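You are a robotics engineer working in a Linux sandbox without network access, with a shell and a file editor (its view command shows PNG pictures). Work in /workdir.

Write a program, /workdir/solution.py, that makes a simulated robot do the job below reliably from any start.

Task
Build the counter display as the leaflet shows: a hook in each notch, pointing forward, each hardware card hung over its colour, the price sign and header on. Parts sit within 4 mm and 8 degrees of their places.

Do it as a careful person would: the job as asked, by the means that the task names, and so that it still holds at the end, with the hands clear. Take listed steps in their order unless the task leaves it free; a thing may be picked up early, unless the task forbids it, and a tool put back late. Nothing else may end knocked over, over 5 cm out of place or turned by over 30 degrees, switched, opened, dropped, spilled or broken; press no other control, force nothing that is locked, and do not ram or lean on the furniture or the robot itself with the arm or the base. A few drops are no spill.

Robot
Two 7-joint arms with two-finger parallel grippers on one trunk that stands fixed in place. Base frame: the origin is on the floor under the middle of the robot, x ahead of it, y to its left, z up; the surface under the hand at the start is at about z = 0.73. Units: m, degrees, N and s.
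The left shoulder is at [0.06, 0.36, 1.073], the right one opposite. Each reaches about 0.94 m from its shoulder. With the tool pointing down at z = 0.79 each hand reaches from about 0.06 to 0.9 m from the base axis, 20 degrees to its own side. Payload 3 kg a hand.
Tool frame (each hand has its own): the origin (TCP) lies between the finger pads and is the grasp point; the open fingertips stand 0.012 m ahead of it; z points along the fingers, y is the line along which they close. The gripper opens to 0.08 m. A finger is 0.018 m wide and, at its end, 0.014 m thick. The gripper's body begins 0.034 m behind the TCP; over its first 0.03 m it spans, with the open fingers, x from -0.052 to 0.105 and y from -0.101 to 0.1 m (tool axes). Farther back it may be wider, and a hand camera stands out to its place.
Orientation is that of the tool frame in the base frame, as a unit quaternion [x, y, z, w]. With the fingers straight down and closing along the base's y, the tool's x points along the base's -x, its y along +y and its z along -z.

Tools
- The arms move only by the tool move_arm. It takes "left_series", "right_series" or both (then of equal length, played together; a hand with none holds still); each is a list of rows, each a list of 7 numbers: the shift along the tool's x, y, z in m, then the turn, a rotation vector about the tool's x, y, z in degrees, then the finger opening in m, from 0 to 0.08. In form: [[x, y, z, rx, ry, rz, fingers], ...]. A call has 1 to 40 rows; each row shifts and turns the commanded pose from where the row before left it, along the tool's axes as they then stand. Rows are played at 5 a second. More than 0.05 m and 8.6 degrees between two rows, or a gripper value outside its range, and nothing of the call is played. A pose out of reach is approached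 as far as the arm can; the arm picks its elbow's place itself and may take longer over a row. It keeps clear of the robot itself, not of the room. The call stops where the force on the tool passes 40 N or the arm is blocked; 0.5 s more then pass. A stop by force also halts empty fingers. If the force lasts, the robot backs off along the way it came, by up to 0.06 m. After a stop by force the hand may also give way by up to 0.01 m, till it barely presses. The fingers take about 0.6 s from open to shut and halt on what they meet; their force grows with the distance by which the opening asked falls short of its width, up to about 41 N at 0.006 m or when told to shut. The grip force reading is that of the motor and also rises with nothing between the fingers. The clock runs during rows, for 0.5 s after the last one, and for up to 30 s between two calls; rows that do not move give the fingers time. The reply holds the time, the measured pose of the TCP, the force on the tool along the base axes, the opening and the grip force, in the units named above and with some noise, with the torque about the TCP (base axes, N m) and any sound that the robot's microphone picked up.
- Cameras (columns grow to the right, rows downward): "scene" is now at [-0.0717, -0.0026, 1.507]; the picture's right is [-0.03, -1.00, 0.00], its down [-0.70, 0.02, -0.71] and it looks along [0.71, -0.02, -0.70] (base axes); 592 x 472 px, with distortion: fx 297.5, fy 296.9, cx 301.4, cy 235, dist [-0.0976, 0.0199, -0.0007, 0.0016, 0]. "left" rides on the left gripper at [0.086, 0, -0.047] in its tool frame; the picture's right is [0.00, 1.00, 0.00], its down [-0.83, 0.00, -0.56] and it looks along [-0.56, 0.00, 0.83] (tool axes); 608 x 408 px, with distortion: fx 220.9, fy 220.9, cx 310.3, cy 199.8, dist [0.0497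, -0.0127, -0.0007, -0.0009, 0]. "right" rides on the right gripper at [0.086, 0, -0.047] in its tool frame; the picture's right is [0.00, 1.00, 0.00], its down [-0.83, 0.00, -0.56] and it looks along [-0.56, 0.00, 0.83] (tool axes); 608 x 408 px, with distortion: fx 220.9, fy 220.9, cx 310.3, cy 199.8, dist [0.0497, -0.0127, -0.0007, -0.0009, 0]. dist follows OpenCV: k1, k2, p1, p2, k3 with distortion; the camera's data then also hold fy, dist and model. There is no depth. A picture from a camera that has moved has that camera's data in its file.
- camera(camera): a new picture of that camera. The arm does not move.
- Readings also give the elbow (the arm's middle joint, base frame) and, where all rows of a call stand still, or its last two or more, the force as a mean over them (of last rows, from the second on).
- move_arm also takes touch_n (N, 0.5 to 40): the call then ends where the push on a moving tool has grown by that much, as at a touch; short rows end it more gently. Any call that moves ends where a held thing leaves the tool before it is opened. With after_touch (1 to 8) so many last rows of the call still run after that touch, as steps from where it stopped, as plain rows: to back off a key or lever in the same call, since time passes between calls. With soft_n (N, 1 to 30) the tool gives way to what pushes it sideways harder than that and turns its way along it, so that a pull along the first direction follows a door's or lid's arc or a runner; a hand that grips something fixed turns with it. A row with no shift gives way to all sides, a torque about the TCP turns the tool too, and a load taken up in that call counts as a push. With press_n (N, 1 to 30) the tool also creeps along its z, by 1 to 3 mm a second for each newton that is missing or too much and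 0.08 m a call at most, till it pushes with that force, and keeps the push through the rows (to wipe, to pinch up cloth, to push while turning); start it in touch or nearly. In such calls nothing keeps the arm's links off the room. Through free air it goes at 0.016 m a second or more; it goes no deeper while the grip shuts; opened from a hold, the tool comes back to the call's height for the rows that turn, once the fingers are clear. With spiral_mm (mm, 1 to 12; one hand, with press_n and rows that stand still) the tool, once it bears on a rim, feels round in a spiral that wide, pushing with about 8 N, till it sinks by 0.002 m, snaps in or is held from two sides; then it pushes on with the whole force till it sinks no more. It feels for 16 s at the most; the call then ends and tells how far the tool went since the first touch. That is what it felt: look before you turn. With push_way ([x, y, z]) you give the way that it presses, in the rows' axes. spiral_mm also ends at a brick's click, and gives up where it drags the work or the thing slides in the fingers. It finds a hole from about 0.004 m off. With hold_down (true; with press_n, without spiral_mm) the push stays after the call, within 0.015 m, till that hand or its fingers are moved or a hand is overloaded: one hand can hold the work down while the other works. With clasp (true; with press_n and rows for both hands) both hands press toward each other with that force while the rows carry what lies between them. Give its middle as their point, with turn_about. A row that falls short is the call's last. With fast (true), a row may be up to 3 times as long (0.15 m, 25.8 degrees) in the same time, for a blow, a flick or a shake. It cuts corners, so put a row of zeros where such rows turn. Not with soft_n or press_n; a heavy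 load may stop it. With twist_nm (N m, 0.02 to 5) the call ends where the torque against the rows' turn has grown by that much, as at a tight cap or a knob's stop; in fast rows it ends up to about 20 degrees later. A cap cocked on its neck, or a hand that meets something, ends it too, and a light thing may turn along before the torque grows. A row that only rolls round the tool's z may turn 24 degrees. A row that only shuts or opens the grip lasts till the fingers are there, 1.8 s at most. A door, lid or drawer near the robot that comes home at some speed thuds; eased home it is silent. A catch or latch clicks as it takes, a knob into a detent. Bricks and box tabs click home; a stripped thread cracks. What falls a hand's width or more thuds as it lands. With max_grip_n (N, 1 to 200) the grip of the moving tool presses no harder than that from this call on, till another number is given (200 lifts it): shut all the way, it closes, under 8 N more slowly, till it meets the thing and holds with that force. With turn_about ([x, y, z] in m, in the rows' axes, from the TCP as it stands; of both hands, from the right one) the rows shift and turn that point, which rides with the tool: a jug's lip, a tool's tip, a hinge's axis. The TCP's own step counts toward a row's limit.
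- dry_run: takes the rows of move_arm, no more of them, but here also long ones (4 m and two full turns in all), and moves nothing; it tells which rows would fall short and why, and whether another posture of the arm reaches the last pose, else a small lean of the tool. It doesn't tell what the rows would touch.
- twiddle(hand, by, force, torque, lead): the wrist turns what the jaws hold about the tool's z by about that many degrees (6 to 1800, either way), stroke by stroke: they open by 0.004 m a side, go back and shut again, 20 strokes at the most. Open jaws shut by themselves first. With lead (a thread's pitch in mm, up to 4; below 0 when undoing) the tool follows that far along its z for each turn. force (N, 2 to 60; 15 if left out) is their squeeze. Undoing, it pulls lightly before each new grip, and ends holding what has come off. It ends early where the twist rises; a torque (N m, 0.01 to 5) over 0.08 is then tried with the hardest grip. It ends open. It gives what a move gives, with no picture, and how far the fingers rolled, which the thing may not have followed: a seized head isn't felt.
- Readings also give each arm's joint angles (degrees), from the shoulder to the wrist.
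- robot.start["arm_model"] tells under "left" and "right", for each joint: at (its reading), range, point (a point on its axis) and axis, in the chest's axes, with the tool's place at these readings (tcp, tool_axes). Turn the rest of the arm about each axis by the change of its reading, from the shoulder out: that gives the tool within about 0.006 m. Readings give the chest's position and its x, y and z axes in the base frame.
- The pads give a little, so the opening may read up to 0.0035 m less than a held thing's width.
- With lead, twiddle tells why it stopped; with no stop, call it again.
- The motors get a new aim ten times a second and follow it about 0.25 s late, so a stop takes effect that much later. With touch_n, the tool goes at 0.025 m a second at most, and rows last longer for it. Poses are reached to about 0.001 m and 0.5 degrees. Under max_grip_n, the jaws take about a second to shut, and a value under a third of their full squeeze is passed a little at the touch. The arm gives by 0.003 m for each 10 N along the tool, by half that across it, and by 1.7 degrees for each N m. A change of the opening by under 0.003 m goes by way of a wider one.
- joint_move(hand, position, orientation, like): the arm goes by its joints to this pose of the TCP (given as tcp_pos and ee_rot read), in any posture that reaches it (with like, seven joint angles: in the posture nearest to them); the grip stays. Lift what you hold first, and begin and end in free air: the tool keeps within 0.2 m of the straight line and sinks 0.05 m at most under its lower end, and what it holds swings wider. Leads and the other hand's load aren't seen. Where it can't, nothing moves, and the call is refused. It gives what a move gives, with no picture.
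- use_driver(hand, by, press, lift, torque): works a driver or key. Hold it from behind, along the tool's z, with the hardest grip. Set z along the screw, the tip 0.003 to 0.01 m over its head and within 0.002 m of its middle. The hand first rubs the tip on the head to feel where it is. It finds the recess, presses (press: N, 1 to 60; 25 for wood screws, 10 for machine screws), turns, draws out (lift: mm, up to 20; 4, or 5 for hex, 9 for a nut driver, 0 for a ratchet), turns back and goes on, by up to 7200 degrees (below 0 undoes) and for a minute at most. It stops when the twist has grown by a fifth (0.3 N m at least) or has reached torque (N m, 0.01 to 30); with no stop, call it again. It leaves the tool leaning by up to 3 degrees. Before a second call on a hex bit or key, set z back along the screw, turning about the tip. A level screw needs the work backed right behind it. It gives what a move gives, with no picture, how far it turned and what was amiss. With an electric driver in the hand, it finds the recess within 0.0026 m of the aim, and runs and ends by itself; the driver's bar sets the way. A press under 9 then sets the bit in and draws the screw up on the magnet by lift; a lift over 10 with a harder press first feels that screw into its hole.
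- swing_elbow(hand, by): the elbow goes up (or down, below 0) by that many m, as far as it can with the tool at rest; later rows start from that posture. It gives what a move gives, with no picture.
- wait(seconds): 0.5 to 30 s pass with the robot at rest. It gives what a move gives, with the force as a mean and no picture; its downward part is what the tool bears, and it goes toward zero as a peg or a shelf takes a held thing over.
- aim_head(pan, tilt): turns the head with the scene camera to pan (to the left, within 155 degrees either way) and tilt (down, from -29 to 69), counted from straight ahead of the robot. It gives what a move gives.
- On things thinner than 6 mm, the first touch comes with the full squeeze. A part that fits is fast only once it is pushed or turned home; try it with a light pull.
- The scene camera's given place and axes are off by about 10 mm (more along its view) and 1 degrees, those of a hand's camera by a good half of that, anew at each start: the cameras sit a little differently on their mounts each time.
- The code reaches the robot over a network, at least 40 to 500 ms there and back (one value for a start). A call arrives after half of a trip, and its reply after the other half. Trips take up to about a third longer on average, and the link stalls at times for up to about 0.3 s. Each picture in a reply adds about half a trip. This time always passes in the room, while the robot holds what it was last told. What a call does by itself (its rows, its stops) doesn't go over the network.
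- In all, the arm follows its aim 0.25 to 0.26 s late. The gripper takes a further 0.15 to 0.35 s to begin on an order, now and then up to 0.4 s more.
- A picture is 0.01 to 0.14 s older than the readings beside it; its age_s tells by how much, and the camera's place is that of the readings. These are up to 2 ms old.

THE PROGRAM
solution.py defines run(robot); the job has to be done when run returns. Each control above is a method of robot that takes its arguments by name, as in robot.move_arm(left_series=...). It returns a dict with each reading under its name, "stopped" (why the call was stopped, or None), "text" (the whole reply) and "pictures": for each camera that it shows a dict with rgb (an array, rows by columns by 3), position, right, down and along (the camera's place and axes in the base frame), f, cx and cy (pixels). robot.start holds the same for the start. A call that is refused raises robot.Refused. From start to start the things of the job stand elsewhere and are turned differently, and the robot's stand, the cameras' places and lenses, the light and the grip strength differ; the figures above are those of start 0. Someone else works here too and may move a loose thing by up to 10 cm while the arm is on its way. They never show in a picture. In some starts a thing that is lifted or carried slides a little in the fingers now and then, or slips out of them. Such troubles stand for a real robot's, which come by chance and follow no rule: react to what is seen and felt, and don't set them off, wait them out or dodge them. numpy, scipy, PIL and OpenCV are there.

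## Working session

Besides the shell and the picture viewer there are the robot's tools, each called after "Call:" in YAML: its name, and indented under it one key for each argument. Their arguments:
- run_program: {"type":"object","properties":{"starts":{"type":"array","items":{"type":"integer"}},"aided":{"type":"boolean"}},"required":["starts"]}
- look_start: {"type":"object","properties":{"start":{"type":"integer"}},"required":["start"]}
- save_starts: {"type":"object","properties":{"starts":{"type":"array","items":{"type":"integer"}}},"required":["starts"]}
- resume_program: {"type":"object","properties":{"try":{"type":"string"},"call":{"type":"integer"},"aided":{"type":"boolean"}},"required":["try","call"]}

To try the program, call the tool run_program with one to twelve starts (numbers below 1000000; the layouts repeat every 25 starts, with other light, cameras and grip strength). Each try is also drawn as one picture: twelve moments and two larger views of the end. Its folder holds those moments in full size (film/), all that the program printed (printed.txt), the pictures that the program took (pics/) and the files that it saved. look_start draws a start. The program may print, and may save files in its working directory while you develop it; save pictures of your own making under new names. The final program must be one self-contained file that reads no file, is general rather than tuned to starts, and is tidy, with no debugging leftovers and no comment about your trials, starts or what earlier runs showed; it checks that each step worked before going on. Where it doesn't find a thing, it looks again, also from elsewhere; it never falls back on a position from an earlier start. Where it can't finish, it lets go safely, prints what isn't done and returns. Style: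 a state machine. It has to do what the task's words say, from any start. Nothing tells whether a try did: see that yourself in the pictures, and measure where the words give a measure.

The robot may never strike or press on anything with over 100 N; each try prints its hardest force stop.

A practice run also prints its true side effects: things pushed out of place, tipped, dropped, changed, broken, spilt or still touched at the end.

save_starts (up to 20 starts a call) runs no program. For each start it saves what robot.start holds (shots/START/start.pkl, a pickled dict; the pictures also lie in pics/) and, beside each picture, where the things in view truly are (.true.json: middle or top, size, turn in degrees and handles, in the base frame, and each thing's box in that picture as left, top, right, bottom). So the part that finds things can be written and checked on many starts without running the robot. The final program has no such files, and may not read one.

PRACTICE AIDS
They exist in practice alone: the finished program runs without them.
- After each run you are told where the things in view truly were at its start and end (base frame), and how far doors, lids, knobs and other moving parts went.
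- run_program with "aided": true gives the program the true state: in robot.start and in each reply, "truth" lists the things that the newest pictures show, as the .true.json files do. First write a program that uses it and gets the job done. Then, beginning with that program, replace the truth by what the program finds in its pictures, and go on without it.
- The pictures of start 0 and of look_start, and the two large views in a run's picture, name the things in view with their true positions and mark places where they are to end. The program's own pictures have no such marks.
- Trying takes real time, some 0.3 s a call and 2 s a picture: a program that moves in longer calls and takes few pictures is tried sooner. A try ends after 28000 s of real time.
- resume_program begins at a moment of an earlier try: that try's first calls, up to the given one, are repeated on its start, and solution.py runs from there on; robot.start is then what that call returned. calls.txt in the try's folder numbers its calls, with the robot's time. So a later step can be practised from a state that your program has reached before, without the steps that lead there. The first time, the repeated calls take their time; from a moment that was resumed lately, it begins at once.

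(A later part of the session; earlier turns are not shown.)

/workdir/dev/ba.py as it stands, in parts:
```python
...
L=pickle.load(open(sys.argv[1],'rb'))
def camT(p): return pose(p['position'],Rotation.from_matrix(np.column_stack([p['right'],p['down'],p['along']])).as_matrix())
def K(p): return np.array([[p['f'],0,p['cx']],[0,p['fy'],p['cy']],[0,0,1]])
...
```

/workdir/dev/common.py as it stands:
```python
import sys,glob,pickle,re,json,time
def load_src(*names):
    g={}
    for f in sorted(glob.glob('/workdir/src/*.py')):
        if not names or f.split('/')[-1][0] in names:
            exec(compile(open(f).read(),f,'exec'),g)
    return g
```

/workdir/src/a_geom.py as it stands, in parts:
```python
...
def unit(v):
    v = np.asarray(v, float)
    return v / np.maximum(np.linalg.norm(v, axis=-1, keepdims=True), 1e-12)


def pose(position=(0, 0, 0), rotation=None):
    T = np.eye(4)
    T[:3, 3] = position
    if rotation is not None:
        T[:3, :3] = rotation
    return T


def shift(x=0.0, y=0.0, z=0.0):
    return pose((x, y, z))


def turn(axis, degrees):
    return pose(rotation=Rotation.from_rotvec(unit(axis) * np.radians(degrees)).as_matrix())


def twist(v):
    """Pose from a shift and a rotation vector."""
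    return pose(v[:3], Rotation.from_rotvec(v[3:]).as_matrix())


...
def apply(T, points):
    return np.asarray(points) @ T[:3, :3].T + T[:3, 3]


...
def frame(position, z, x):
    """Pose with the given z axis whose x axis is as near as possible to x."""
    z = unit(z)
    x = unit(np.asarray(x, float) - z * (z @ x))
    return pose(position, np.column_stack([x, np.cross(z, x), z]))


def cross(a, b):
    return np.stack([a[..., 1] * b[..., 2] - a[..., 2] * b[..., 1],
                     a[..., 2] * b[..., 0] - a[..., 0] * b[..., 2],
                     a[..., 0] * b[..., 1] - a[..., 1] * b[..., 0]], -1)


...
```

View /workdir/v/a.png

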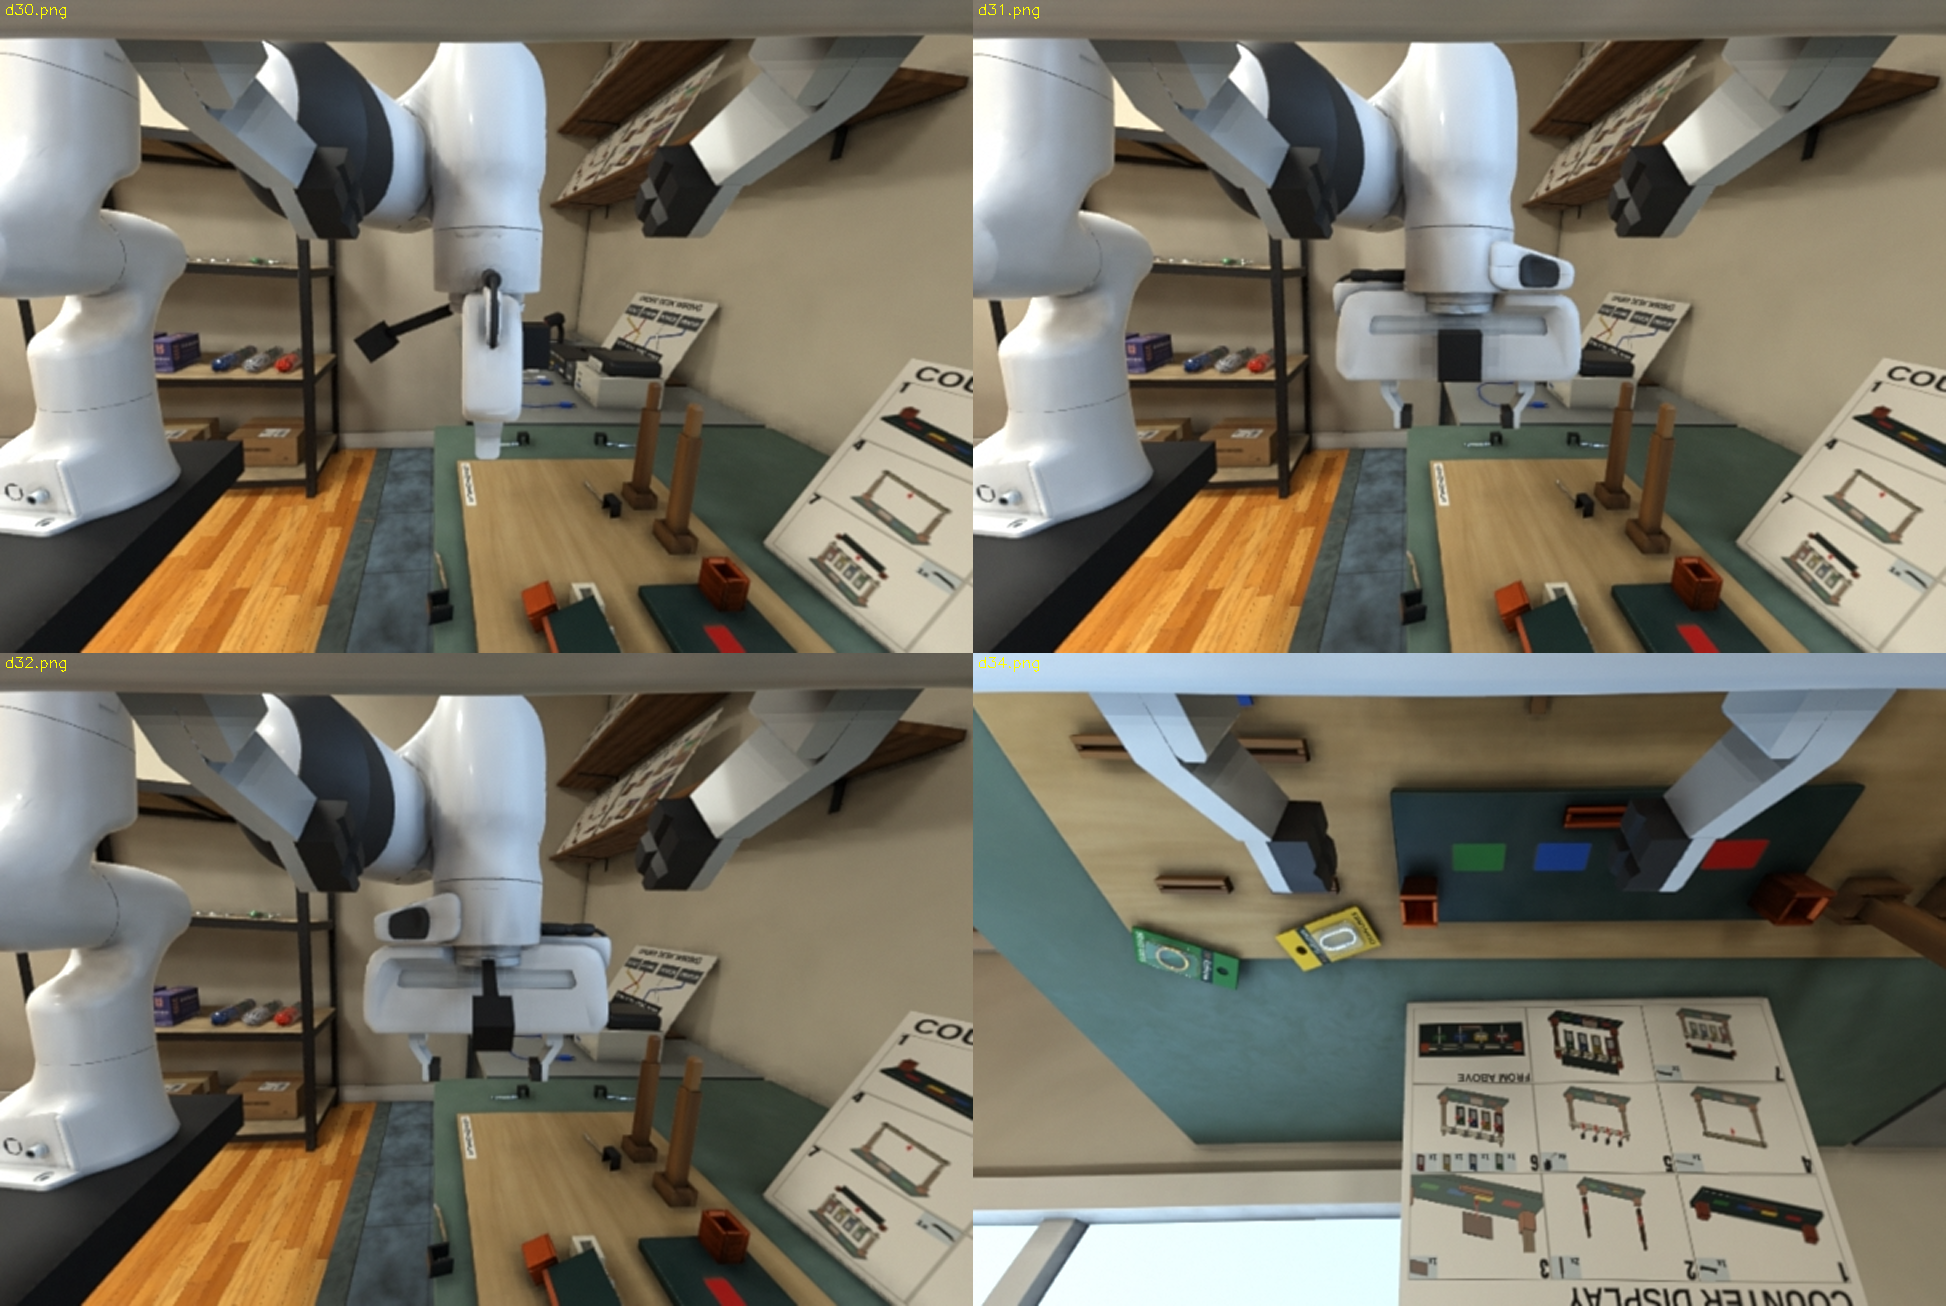

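```bash
cd /workdir; cat > src/c_shape.py <<'E'

# ---------------------------------------------------------------- solids

def box(x, y, z):
    """Middle and half size (m) of a box given by its extents in mm; one number means plus and minus."""
    spans = np.array([(-s, s) if np.isscalar(s) else sorted(s) for s in (x, y, z)]) / 1000
    return spans.mean(1), (spans[:, 1] - spans[:, 0]) / 2


def tube(x, y, outer, inner, z):
    """The four walls of an upright rectangular tube; half sizes in mm."""
    (ox, oy), (ix, iy) = outer, inner
    return [box((x + s * ix, x + s * ox), (y - oy, y + oy), z) for s in (-1, 1)] + \
           [box((x - ox, x + ox), (y + s * iy, y + s * oy), z) for s in (-1, 1)]


def outline(x, y, z):
    """The four sides of a level rectangle; extents in mm."""
    corners = np.array([(x[0], y[0], z), (x[1], y[0], z), (x[1], y[1], z), (x[0], y[1], z)]) / 1000
    return list(zip(corners, np.roll(corners, 1, 0)))


def along(a, b, spacing):
    count = max(1, round(np.linalg.norm(b - a) / spacing))
    return a + (b - a) * (np.arange(count)[:, None] + 0.5) / count


class Boxes:
    """A set of boxes in the base frame, for distances and lines of sight."""

    def __init__(self, poses=(), halves=()):
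        self.poses = np.array(poses, float).reshape(-1, 4, 4)
        self.halves = np.array(halves, float).reshape(-1, 3)

    def __add__(self, other):
        return Boxes(np.concatenate([self.poses, other.poses]), np.concatenate([self.halves, other.halves]))

    def __len__(self):
        return len(self.halves)

    def only(self, which):
        return Boxes(self.poses[which], self.halves[which])

    def grown(self, by):
        return Boxes(self.poses, self.halves + by)

    def carried(self, T):
        return Boxes(T @ self.poses, self.halves)

    def corners(self):
        signs = np.array(list(itertools.product((-1, 1), repeat=3)))
        return (signs * self.halves[:, None]) @ self.poses[:, :3, :3].transpose(0, 2, 1) + self.poses[:, None, :3, 3]

    def local(self, points):
        """Each point in the frame of each box: (points, boxes, 3)."""
        R = self.poses[:, :3, :3]
        flat = points @ R.transpose(1, 0, 2).reshape(3, -1)
        return flat.reshape(len(points), -1, 3) - np.einsum("bi,bij->bj", self.poses[:, :3, 3], R)

    def distances(self, points):
        """Signed distance of each point from each box."""
        d = np.abs(self.local(points)) - self.halves
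        out = np.maximum(d, 0)
        deepest = np.maximum(np.maximum(d[..., 0], d[..., 1]), d[..., 2])
        return np.sqrt(np.einsum("pbi,pbi->pb", out, out)) + np.minimum(deepest, 0)

    def distance(self, points):
        return self.distances(points).min(1) if len(self) else np.ones(len(points))

    def hide(self, points, eye):
        """Which points lie behind a box as seen from the eye."""
        if not len(self) or not len(points):
            return np.zeros(len(points), bool)
        start = self.local(points)
        way = self.local(eye[None]) - start
        way[np.abs(way) < 1e-9] = 1e-9
        a, b = (-self.halves - start) / way, (self.halves - start) / way
        enter, leave = np.minimum(a, b).max(2), np.maximum(a, b).min(2)
        return ((enter < leave) & (leave > 0) & (enter < 1)).any(1)


class Shape:
    """A rigid thing made of boxes and round rods, with printed lines on it.

    It holds points on its edges (with their tangents) and on its skin (with their normals)."""

    def __init__(self, boxes, lines=(), rods=(), clear=(), spacing=0.003, skin=0.004):
        self.opaque = Boxes([pose(m) for m, _ in boxes], [h for _, h in boxes])
        self.solid = self.opaque + Boxes([pose(m) for m, _ in clear], [h for _, h in clear])
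        self.rods = [(np.array(a) / 1000, np.array(b) / 1000, r / 1000) for a, b, r in rods]
        for a, b, r in self.rods:
            self.solid += Boxes([frame((a + b) / 2, b - a, Y)], [(r, r, np.linalg.norm(b - a) / 2)])
        edges = [self.box_edges(m, h, spacing) for m, h in boxes]
        edges = np.concatenate(edges) if edges else np.zeros((0, 7))
        edges = [edges[np.unique(np.round(edges / 1e-4), axis=0, return_index=True)[1]]]
        rims = [(a, b, s * r) for a, b, r in self.rods for s in (-1, 1)]
        for a, b, r in [(a, b, 0) for a, b in lines] + rims:
            points = along(a, b, min(spacing, 0.003))
            edges.append(np.c_[points, np.tile(unit(b - a), (len(points), 1)), np.full(len(points), r)])
        edges = np.concatenate(edges)
        self.points, self.tangents, self.radii = edges[:, :3], edges[:, 3:6], edges[:, 6]
        self.skin, self.normals, self.areas = self.faces(skin)
        corners = self.solid.corners().reshape(-1, 3)
        self.low, self.high = corners.min(0), corners.max(0)
        self.middle = (self.low + self.high) / 2

    def box_edges(self, middle, half, spacing):
        """Points on those edges of one box that are also edges of the whole."""
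        found = []
        for k in range(3):
            t, u, v = np.roll(np.eye(3), -k, 0)
            for su, sv in itertools.product((-1, 1), repeat=2):
                corner = middle + half * (su * u + sv * v)
                points = along(corner - half * t, corner + half * t, spacing)
                filled = sum(self.opaque.distance(points + 5e-5 * (a * u + b * v)) < 1e-9
                             for a, b in itertools.product((-1, 1), repeat=2))
                points = points[filled % 2 == 1]
                found.append(np.c_[points, np.tile(t, (len(points), 1)), np.zeros(len(points))])
        return np.concatenate(found)

    def faces(self, spacing):
        found = []
        for T, half in zip(self.solid.poses, self.solid.halves):
            for k, sign in itertools.product(range(3), (-1, 1)):
                n, u, v = np.roll(np.eye(3), -k, 0)
                us, vs = along(-half * u, half * u, spacing), along(-half * v, half * v, spacing)
                points = apply(T, (us[:, None] + vs).reshape(-1, 3) + sign * half * n)
                normal = T[:3, :3] @ (sign * n)
                area = 4 * (half @ u) * (half @ v) / len(points)
                points = points[self.solid.distance(points + 1e-4 * normal) > 0]
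                found.append(np.c_[points, np.tile(normal, (len(points), 1)), np.full(len(points), area)])
        found = np.concatenate(found)
        return found[:, :3], found[:, 3:6], found[:, 6]


def finger_boxes(opening):
    """Both fingers in the tool frame."""
    poses, halves = [], []
    for side in (-1, 1):
        pad = opening * 500
        for y, z, tilt, half in ((7.3, 3.3, 0, (9, 7.3, 9.2)), (15.9, -13.3, 30, (9.5, 4.5, 12.5)),
                                 (18.5, -30.6, 0, (11, 8, 11))):
            poses.append(shift(0, side * (pad + y) / 1000, z / 1000) @ turn(X, side * tilt))
            halves.append(np.array(half) / 1000)
    return Boxes(poses, halves)


def boxes_of(*boxes):
    return Boxes([pose(m) for m, _ in boxes], [h for _, h in boxes])


PALM = boxes_of(box(19, 101, (-50, -34)), box(25, 103, (-105, -46)))
PALM_EXTRAS = boxes_of(box((-53, -20), 22, (-80, -35)), box(44, 44, (-160, -100)))

E
cat > src/e_view.py <<'E'

# ---------------------------------------------------------------- pictures and edge fitting

class View:
    """One picture with its camera; `lens` holds the correction of the camera's given place."""

    def __init__(self, picture, lens, blockers=Boxes()):
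        self.rgb = np.ascontiguousarray(picture["rgb"][..., :3])
        self.height, self.width = self.rgb.shape[:2]
        self.focus = np.array([picture["f"], picture.get("fy", picture["f"])])
        self.centre = np.array([picture["cx"], picture["cy"]])
        self.dist = np.array(picture.get("dist", np.zeros(5)), float)
        axes = np.column_stack([picture["right"], picture["down"], picture["along"]])
        self.given = pose(picture["position"], Rotation.from_matrix(axes).as_matrix())
        self.lens, self.blockers = lens, blockers
        self.tone = np.sqrt(cv2.GaussianBlur(self.rgb.astype(np.float32), (0, 0), 0.5) + 4)

    @property
    def camera(self):
        return self.given @ self.lens.correction

    @property
    def eye(self):
        return self.camera[:3, 3]

    def project(self, points):
        """Pixels of points in the base frame, and which of them fall inside the picture."""
        C = self.camera
        local = (points - C[:3, 3]) @ C[:3, :3]
        depth = np.maximum(local[..., 2], 1e-3)
        x, y = local[..., 0] / depth, local[..., 1] / depth
        k1, k2, p1, p2, k3 = self.dist
        r2 = np.minimum(x * x + y * y, 3.5)
        radial = 1 + r2 * (k1 + r2 * (k2 + r2 * k3))
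        u = (x * radial + 2 * p1 * x * y + p2 * (r2 + 2 * x * x)) * self.focus[0] + self.centre[0]
        v = (y * radial + 2 * p2 * x * y + p1 * (r2 + 2 * y * y)) * self.focus[1] + self.centre[1]
        inside = (local[..., 2] > 0.015) & (u > 2) & (v > 2) & (u < self.width - 3) & (v < self.height - 3)
        return np.stack([u, v], -1), inside

    def rays(self, pixels):
        matrix = np.array([[self.focus[0], 0, self.centre[0]], [0, self.focus[1], self.centre[1]], [0, 0, 1]])
        flat = cv2.undistortPoints(np.asarray(pixels, float).reshape(-1, 1, 2), matrix, self.dist)[:, 0]
        return unit(np.c_[flat, np.ones(len(flat))] @ self.camera[:3, :3].T)

    def on_level(self, pixels, z):
        rays = self.rays(pixels)
        return self.eye + rays * ((z - self.eye[2]) / np.minimum(rays[:, 2], -1e-3))[:, None]

    def seen_edges(self, shape, T, blockers):
        """Points on the edges of a placed shape that this view shows, with their tangents."""
        points, tangents = apply(T, shape.points), shape.tangents @ T[:3, :3].T
        across = cross(tangents, unit(points - self.eye))
        points = points + unit(across) * shape.radii[:, None]
        keep = self.project(points)[1] & (np.linalg.norm(across, axis=1) > 0.3)
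        points, tangents = points[keep], tangents[keep]
        hidden = (shape.opaque.carried(T).grown(-1e-4) + self.blockers + blockers).hide(points, self.eye)
        return points[~hidden], tangents[~hidden]

    def match(self, points, tangents, reach):
        """Search across each projected edge for a step in colour, up to `reach` pixels away.

        Gives the step's offset (pixels), its strength, and the offset's change with the point's place."""
        pixels = self.project(points)[0]
        slopes = np.stack([(self.project(points + 1e-5 * e)[0] - pixels) / 1e-5 for e in np.eye(3)], -1)
        way = unit(np.einsum("nij,nj->ni", slopes, tangents))
        normal = np.c_[-way[:, 1], way[:, 0]]
        steps = np.arange(-np.ceil(2 * reach) - 3, np.ceil(2 * reach) + 4) / 2
        profile = 0
        for side in (-1, 0, 1):
            at = (pixels[:, None] + side * way[:, None] + steps[:, None] * normal[:, None]).astype(np.float32)
            profile = profile + cv2.remap(self.tone, at, None, cv2.INTER_CUBIC, borderMode=cv2.BORDER_REPLICATE) / 3
        change = np.linalg.norm(profile[:, 2:] - profile[:, :-2], axis=2)
        left, mid, right = change[:, :-2], change[:, 1:-1], change[:, 2:]
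        steps = steps[2:-2]
        merit = np.where((mid >= left) & (mid > right), mid, 0) * np.exp(-(steps / reach) ** 2)
        best = (np.arange(len(points)), merit.argmax(1))
        left, mid, right = left[best], mid[best], right[best]
        offset = steps[best[1]] + 0.25 * np.clip((right - left) / np.maximum(2 * mid - left - right, 1e-6), -1, 1)
        return offset, np.where(merit[best] > 0, mid, 0), np.einsum("ni,nij->nj", normal, slopes)


class Lens:
    """How a camera truly sits, relative to the place that its pictures give."""

    def __init__(self):
        self.correction = np.eye(4)


def edge_weights(offset, strength, reach):
    return strength ** 2 / (strength ** 2 + 0.8 ** 2) / (1 + (offset / (0.3 * reach)) ** 2)

E
cat > dev/viz.py <<'E'
import cv2,numpy as np
def overlay(view,items,scale=3,crop=None,rot=True,blockers=None,Boxes=None):
    im=cv2.resize(view.rgb[...,::-1],None,fx=scale,fy=scale,interpolation=cv2.INTER_CUBIC)
    im=(255*(im/255.)**0.75).astype(np.uint8)
    allp=[]
    for sh,T in items:
        p,t=view.seen_edges(sh,T,blockers if blockers is not None else type(view.blockers)())
        if not len(p): continue
        uv=(view.project(p)[0]+0.5)*scale-0.5; allp.append(uv)
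        for u,v in uv: cv2.circle(im,(int(round(u*16)),int(round(v*16))),14,(255,0,255),-1,cv2.LINE_AA,4)
    if crop is not None:
        if isinstance(crop,tuple) and len(crop)==3:
            c=(view.project(np.array([crop[0]],float))[0][0]+0.5)*scale; w,h=crop[1:]
        else:
            w,h=crop; c=np.concatenate(allp).mean(0) if allp else np.array(im.shape[1::-1])/2
        im=cv2.getRectSubPix(im,(w,h),(float(round(c[0]))-0.5*(1-w%2),float(round(c[1]))-0.5*(1-h%2)))
    return np.ascontiguousarray(im[::-1,::-1]) if rot else im
def mont(ims,cols,out):
    H=max(i.shape[0] for i in ims);W=max(i.shape[1] for i in ims)
    ims=[np.pad(i,((0,H-i.shape[0]+2),(0,W-i.shape[1]+2),(0,0))) for i in ims]
    while len(ims)%cols: ims.append(np.zeros_like(ims[0]))
    cv2.imwrite(out,np.vstack([np.hstack(ims[i:i+cols]) for i in range(0,len(ims),cols)]))
def ortho(view,x,y,z,res=0.0005):
    xs=np.arange(x[1],x[0],-res);ys=np.arange(y[1],y[0],-res)
    P=np.stack([*np.meshgrid(xs,ys,indexing='ij'),np.full((len(xs),len(ys)),z)],-1)
    uv,ok=view.project(P)
    return cv2.remap(view.rgb[...,::-1].copy(),uv.astype(np.float32),None,cv2.INTER_CUBIC)*ok[...,None].astype(np.uint8)
E
cat > dev/m0.py <<'E'
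from common import *
from viz import *
globals().update(load_src('a','b','c','e'))
L=pickle.load(open('/workdir/runs/005_start3/log.pkl','rb'))
lens={h:Lens() for h in('left','right','scene')}
V=[View(l['pic'],lens[l['hand']]) for l in L]
def grid(im,x,y,res):
    for gx in np.arange(np.ceil(x[0]*50)/50,x[1],0.02):
        r=int((x[1]-gx)/res); cv2.line(im,(0,r),(8,r),(255,255,255)); cv2.putText(im,'%d'%round((gx-0.725)*1000),(10,r+4),0,0.35,(255,255,255))
    for gy in np.arange(np.ceil(y[0]*50)/50+0.01,y[1],0.04):
        c=int((y[1]-gy)/res); cv2.line(im,(c,0),(c,8),(255,255,255)); cv2.putText(im,'%d'%round((gy+0.03)*1000),(c-10,18),0,0.35,(255,255,255))
    return im
x,y=(0.545,0.905),(-0.48,0.42)
mont([grid(ortho(V[3],x,y,0.75),x,y,0.0005),grid(ortho(V[19],x,y,0.75),x,y,0.0005)],1,'/workdir/v/a.png')
E
cd dev; python3 m0.py
```

```text
(no output)
```

View /workdir/v/a.png

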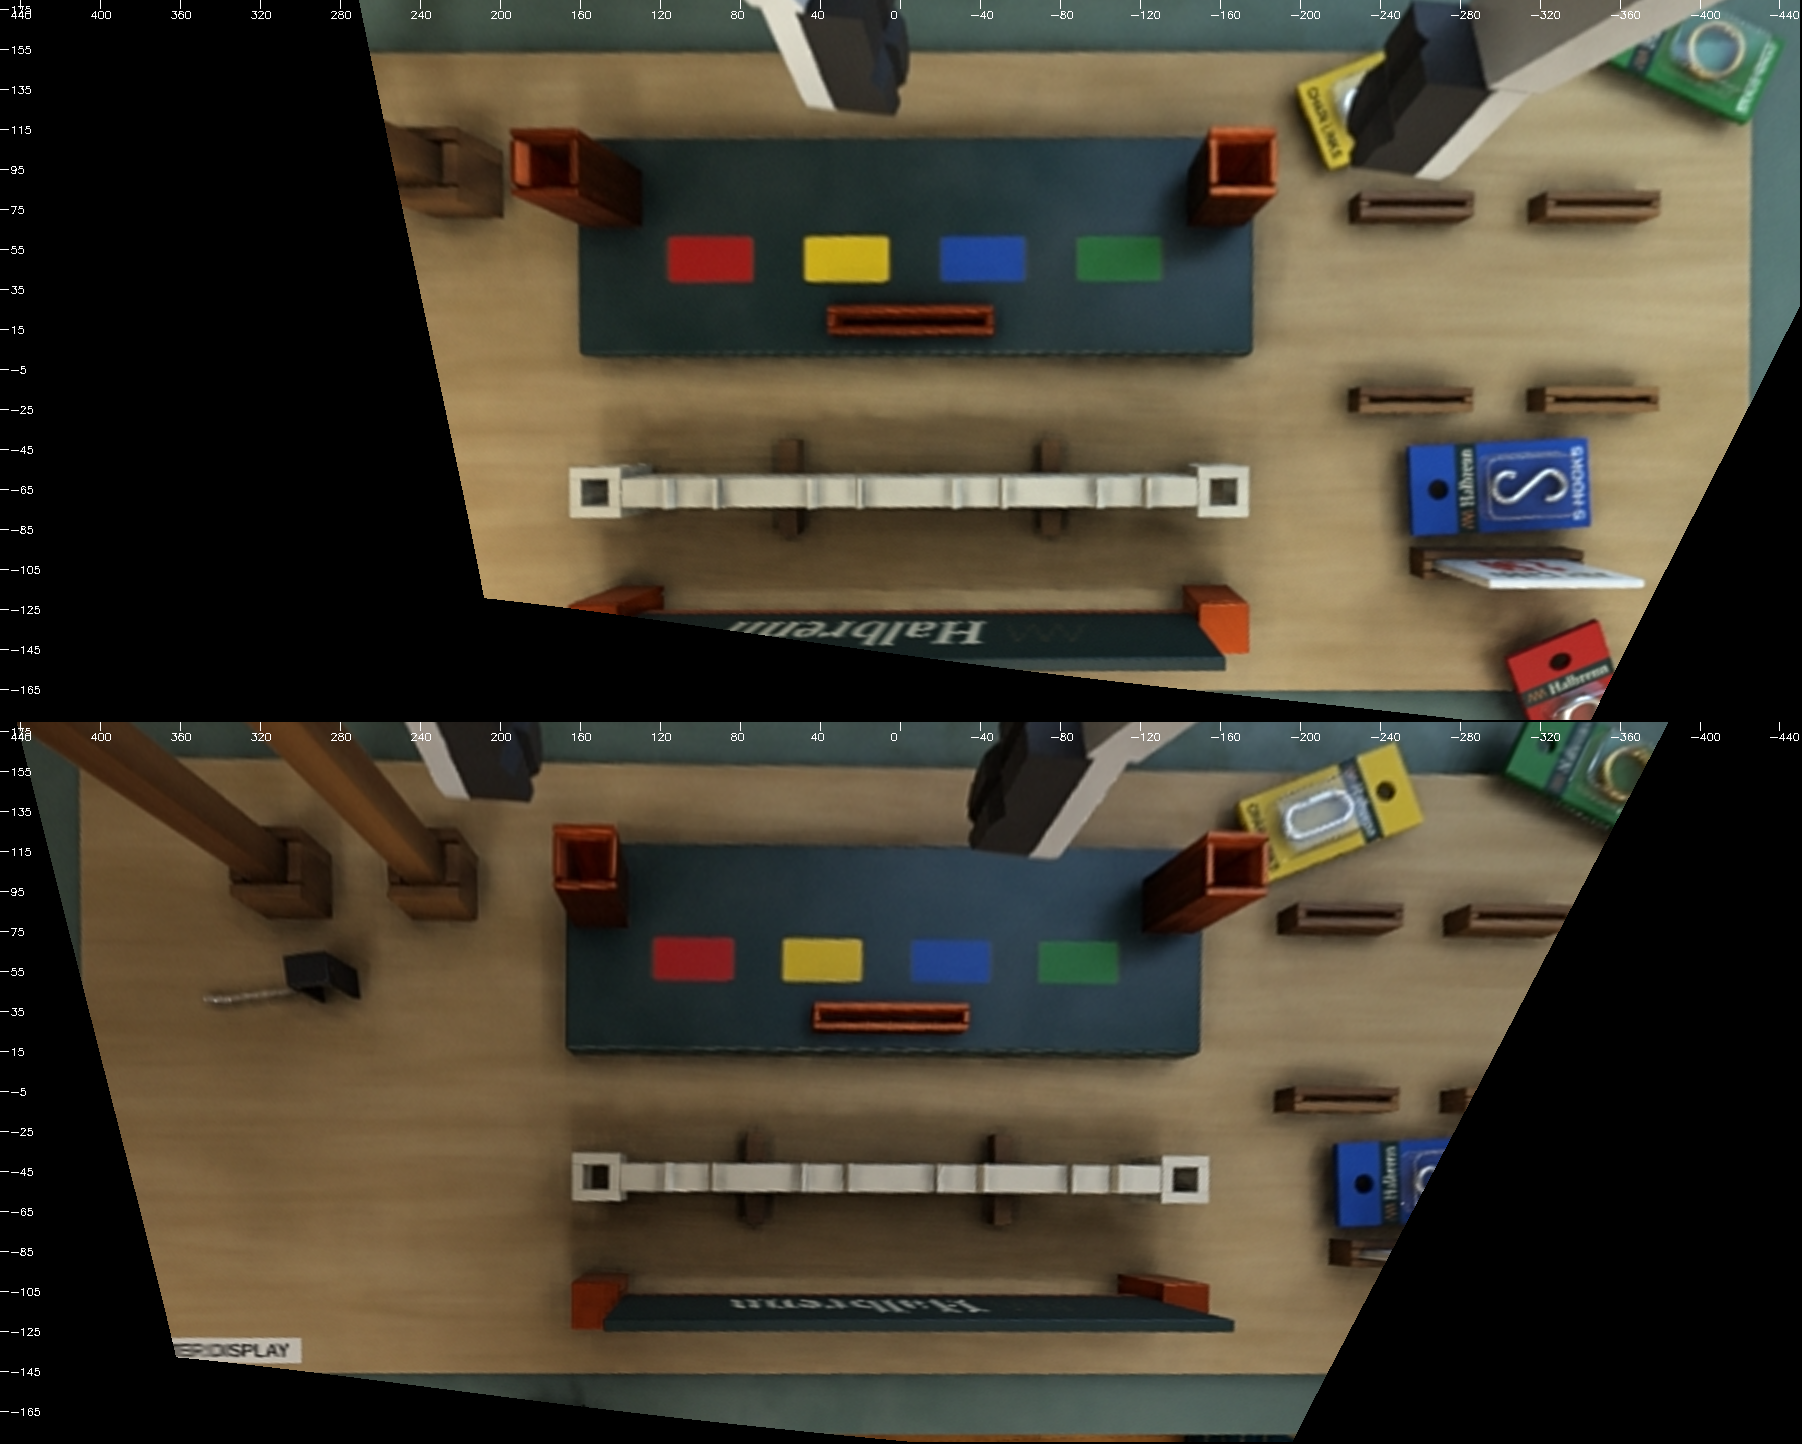

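```bash
cd /workdir; cat > dev/m1.py <<'E'
from common import *
from viz import *
globals().update(load_src('a','b','c','e'))
from scipy.optimize import least_squares
np.set_printoptions(precision=2,suppress=True,linewidth=150)
L=pickle.load(open('/workdir/runs/005_start3/log.pkl','rb'))
lens={h:Lens() for h in('left','right','scene')}
def mk(l):
    h=l['hand']
    if h=='scene': return View(l['pic'],lens[h])
    T=pose(l['r'][h+'_tcp_pos'],Rotation.from_quat(l['r'][h+'_ee_rot']).as_matrix())
    return View(l['pic'],lens[h],(finger_boxes(0.08).grown(0.002)+PALM.grown(0.004)).carried(T))
V=[mk(l) for l in L]
B=shift(0.725,-0.03,0.74)
P0=dict(bx=160,by=430,bt=10,px0=7,px1=117,py=170,pz=12,so=14,si=10,sz=52,sx=100,sy=150,slx=28,slox=7,sloy=40,slix=2.5,sliy=36,slz=20,
  pax=58,paw=11,pal=21,pa1=34,pa2=102,ho=16,hi=10,hz=22,hx=100,h1=240,h2=320,c1x=-12,c2x=83,c1y=-250,c2y=-338,cox=6,coy=29,cix=1.8,ciy=24,cz=8,prx=-100,pry=-300,prox=6,proy=40,prix=2.5,priy=36,prz=8,
  kx=-60,kw=24,ky=64,kl=5,kz=11)
def fixtures(p):
    g=type('P',(),p)
    boxes=[box(g.bx,g.by,(-g.bt,0)),box((g.px0,g.px1),g.py,(0,g.pz))]
    for s in(-1,1): boxes+=tube(g.sx,s*g.sy,(g.so,g.so),(g.si,g.si),(g.pz,g.sz))
    boxes+=tube(g.slx,0,(g.slox,g.sloy),(g.slix,g.sliy),(g.pz,g.slz))
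    for y in(g.h1,g.h2): boxes+=tube(g.hx,y,(g.ho,g.ho),(g.hi,g.hi),(0,g.hz))
    for x in(g.c1x,g.c2x):
        for y in(g.c1y,g.c2y): boxes+=tube(x,y,(g.cox,g.coy),(g.cix,g.ciy),(0,g.cz))
    boxes+=tube(g.prx,g.pry,(g.prox,g.proy),(g.prix,g.priy),(0,g.prz))
    for s in(-1,1): boxes+=[box((g.kx-g.kw,g.kx+g.kw),(s*g.ky-g.kl,s*g.ky+g.kl),(0,g.kz))]
    lines=[]
    for y in(g.pa2,g.pa1,-g.pa1,-g.pa2): lines+=outline((g.pax-g.paw,g.pax+g.paw),(y-g.pal,y+g.pal),g.pz+0.11)
    return dict(boxes=boxes,lines=lines)
if __name__=='__main__':
    obs=[]
    for i in list(range(6))+list(range(17,22)):
        v=V[i]; hsv=cv2.cvtColor(v.rgb,cv2.COLOR_RGB2HSV).astype(int); H,S,Vv=hsv.transpose(2,0,1)
        for k,m in enumerate([((H<5)|(H>170))&(S>150),(H>20)&(H<32)&(S>170),(H>105)&(H<125)&(S>160)&(Vv>80),(H>55)&(H<78)&(S>120)]):
            P=apply(B,np.array([[0.058,[0.102,0.034,-0.034,-0.102][k],0.012]]))
            uv,ok=v.project(P)
            if not ok[0] or v.blockers.grown(0.008).hide(P,v.eye)[0]: continue
            n,lab,st,c=cv2.connectedComponentsWithStats(m.astype(np.uint8))
            d=np.linalg.norm(c-uv,axis=1)+1000*(st[:,4]<120); d[0]=1e9; j=d.argmin()
            if d[j]<30: obs.append((i,k,c[j]))
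    print(len(obs))
    def res(x):
        lens['left'].correction=twist(x[:6]);lens['right'].correction=twist(x[6:12])
        return np.concatenate([V[i].project(apply(B,np.array([[x[12],[3,1,-1,-3][k]*x[13],x[14]]])))[0][0]-c for i,k,c in obs])
    r=least_squares(res,np.r_[np.zeros(12),0.058,0.034,0.012],loss='soft_l1',f_scale=0.3,x_scale=0.01)
    print(np.median(abs(res(r.x))),r.x[:12].reshape(2,6)*[1000,1000,1000,57.3,57.3,57.3],r.x[12:]*1000)
    pickle.dump({h:lens[h].correction for h in lens},open('/workdir/dev/he005.pkl','wb'))
    sh=Shape(**fixtures(P0))
    mont([overlay(V[3],[(sh,B)],3)[100:1050],overlay(V[19],[(sh,B)],3)[100:1000]],1,'/workdir/v/a.png')
E
cd dev; python3 m1.py
```

```text
42
0.1472899990984331 [[ -2.09  -1.58 -24.16   0.57  -0.41  -0.5 ]
 [  6.78   7.81  -5.41   0.2    0.17   0.07]] [56.23 34.12 17.37]
```

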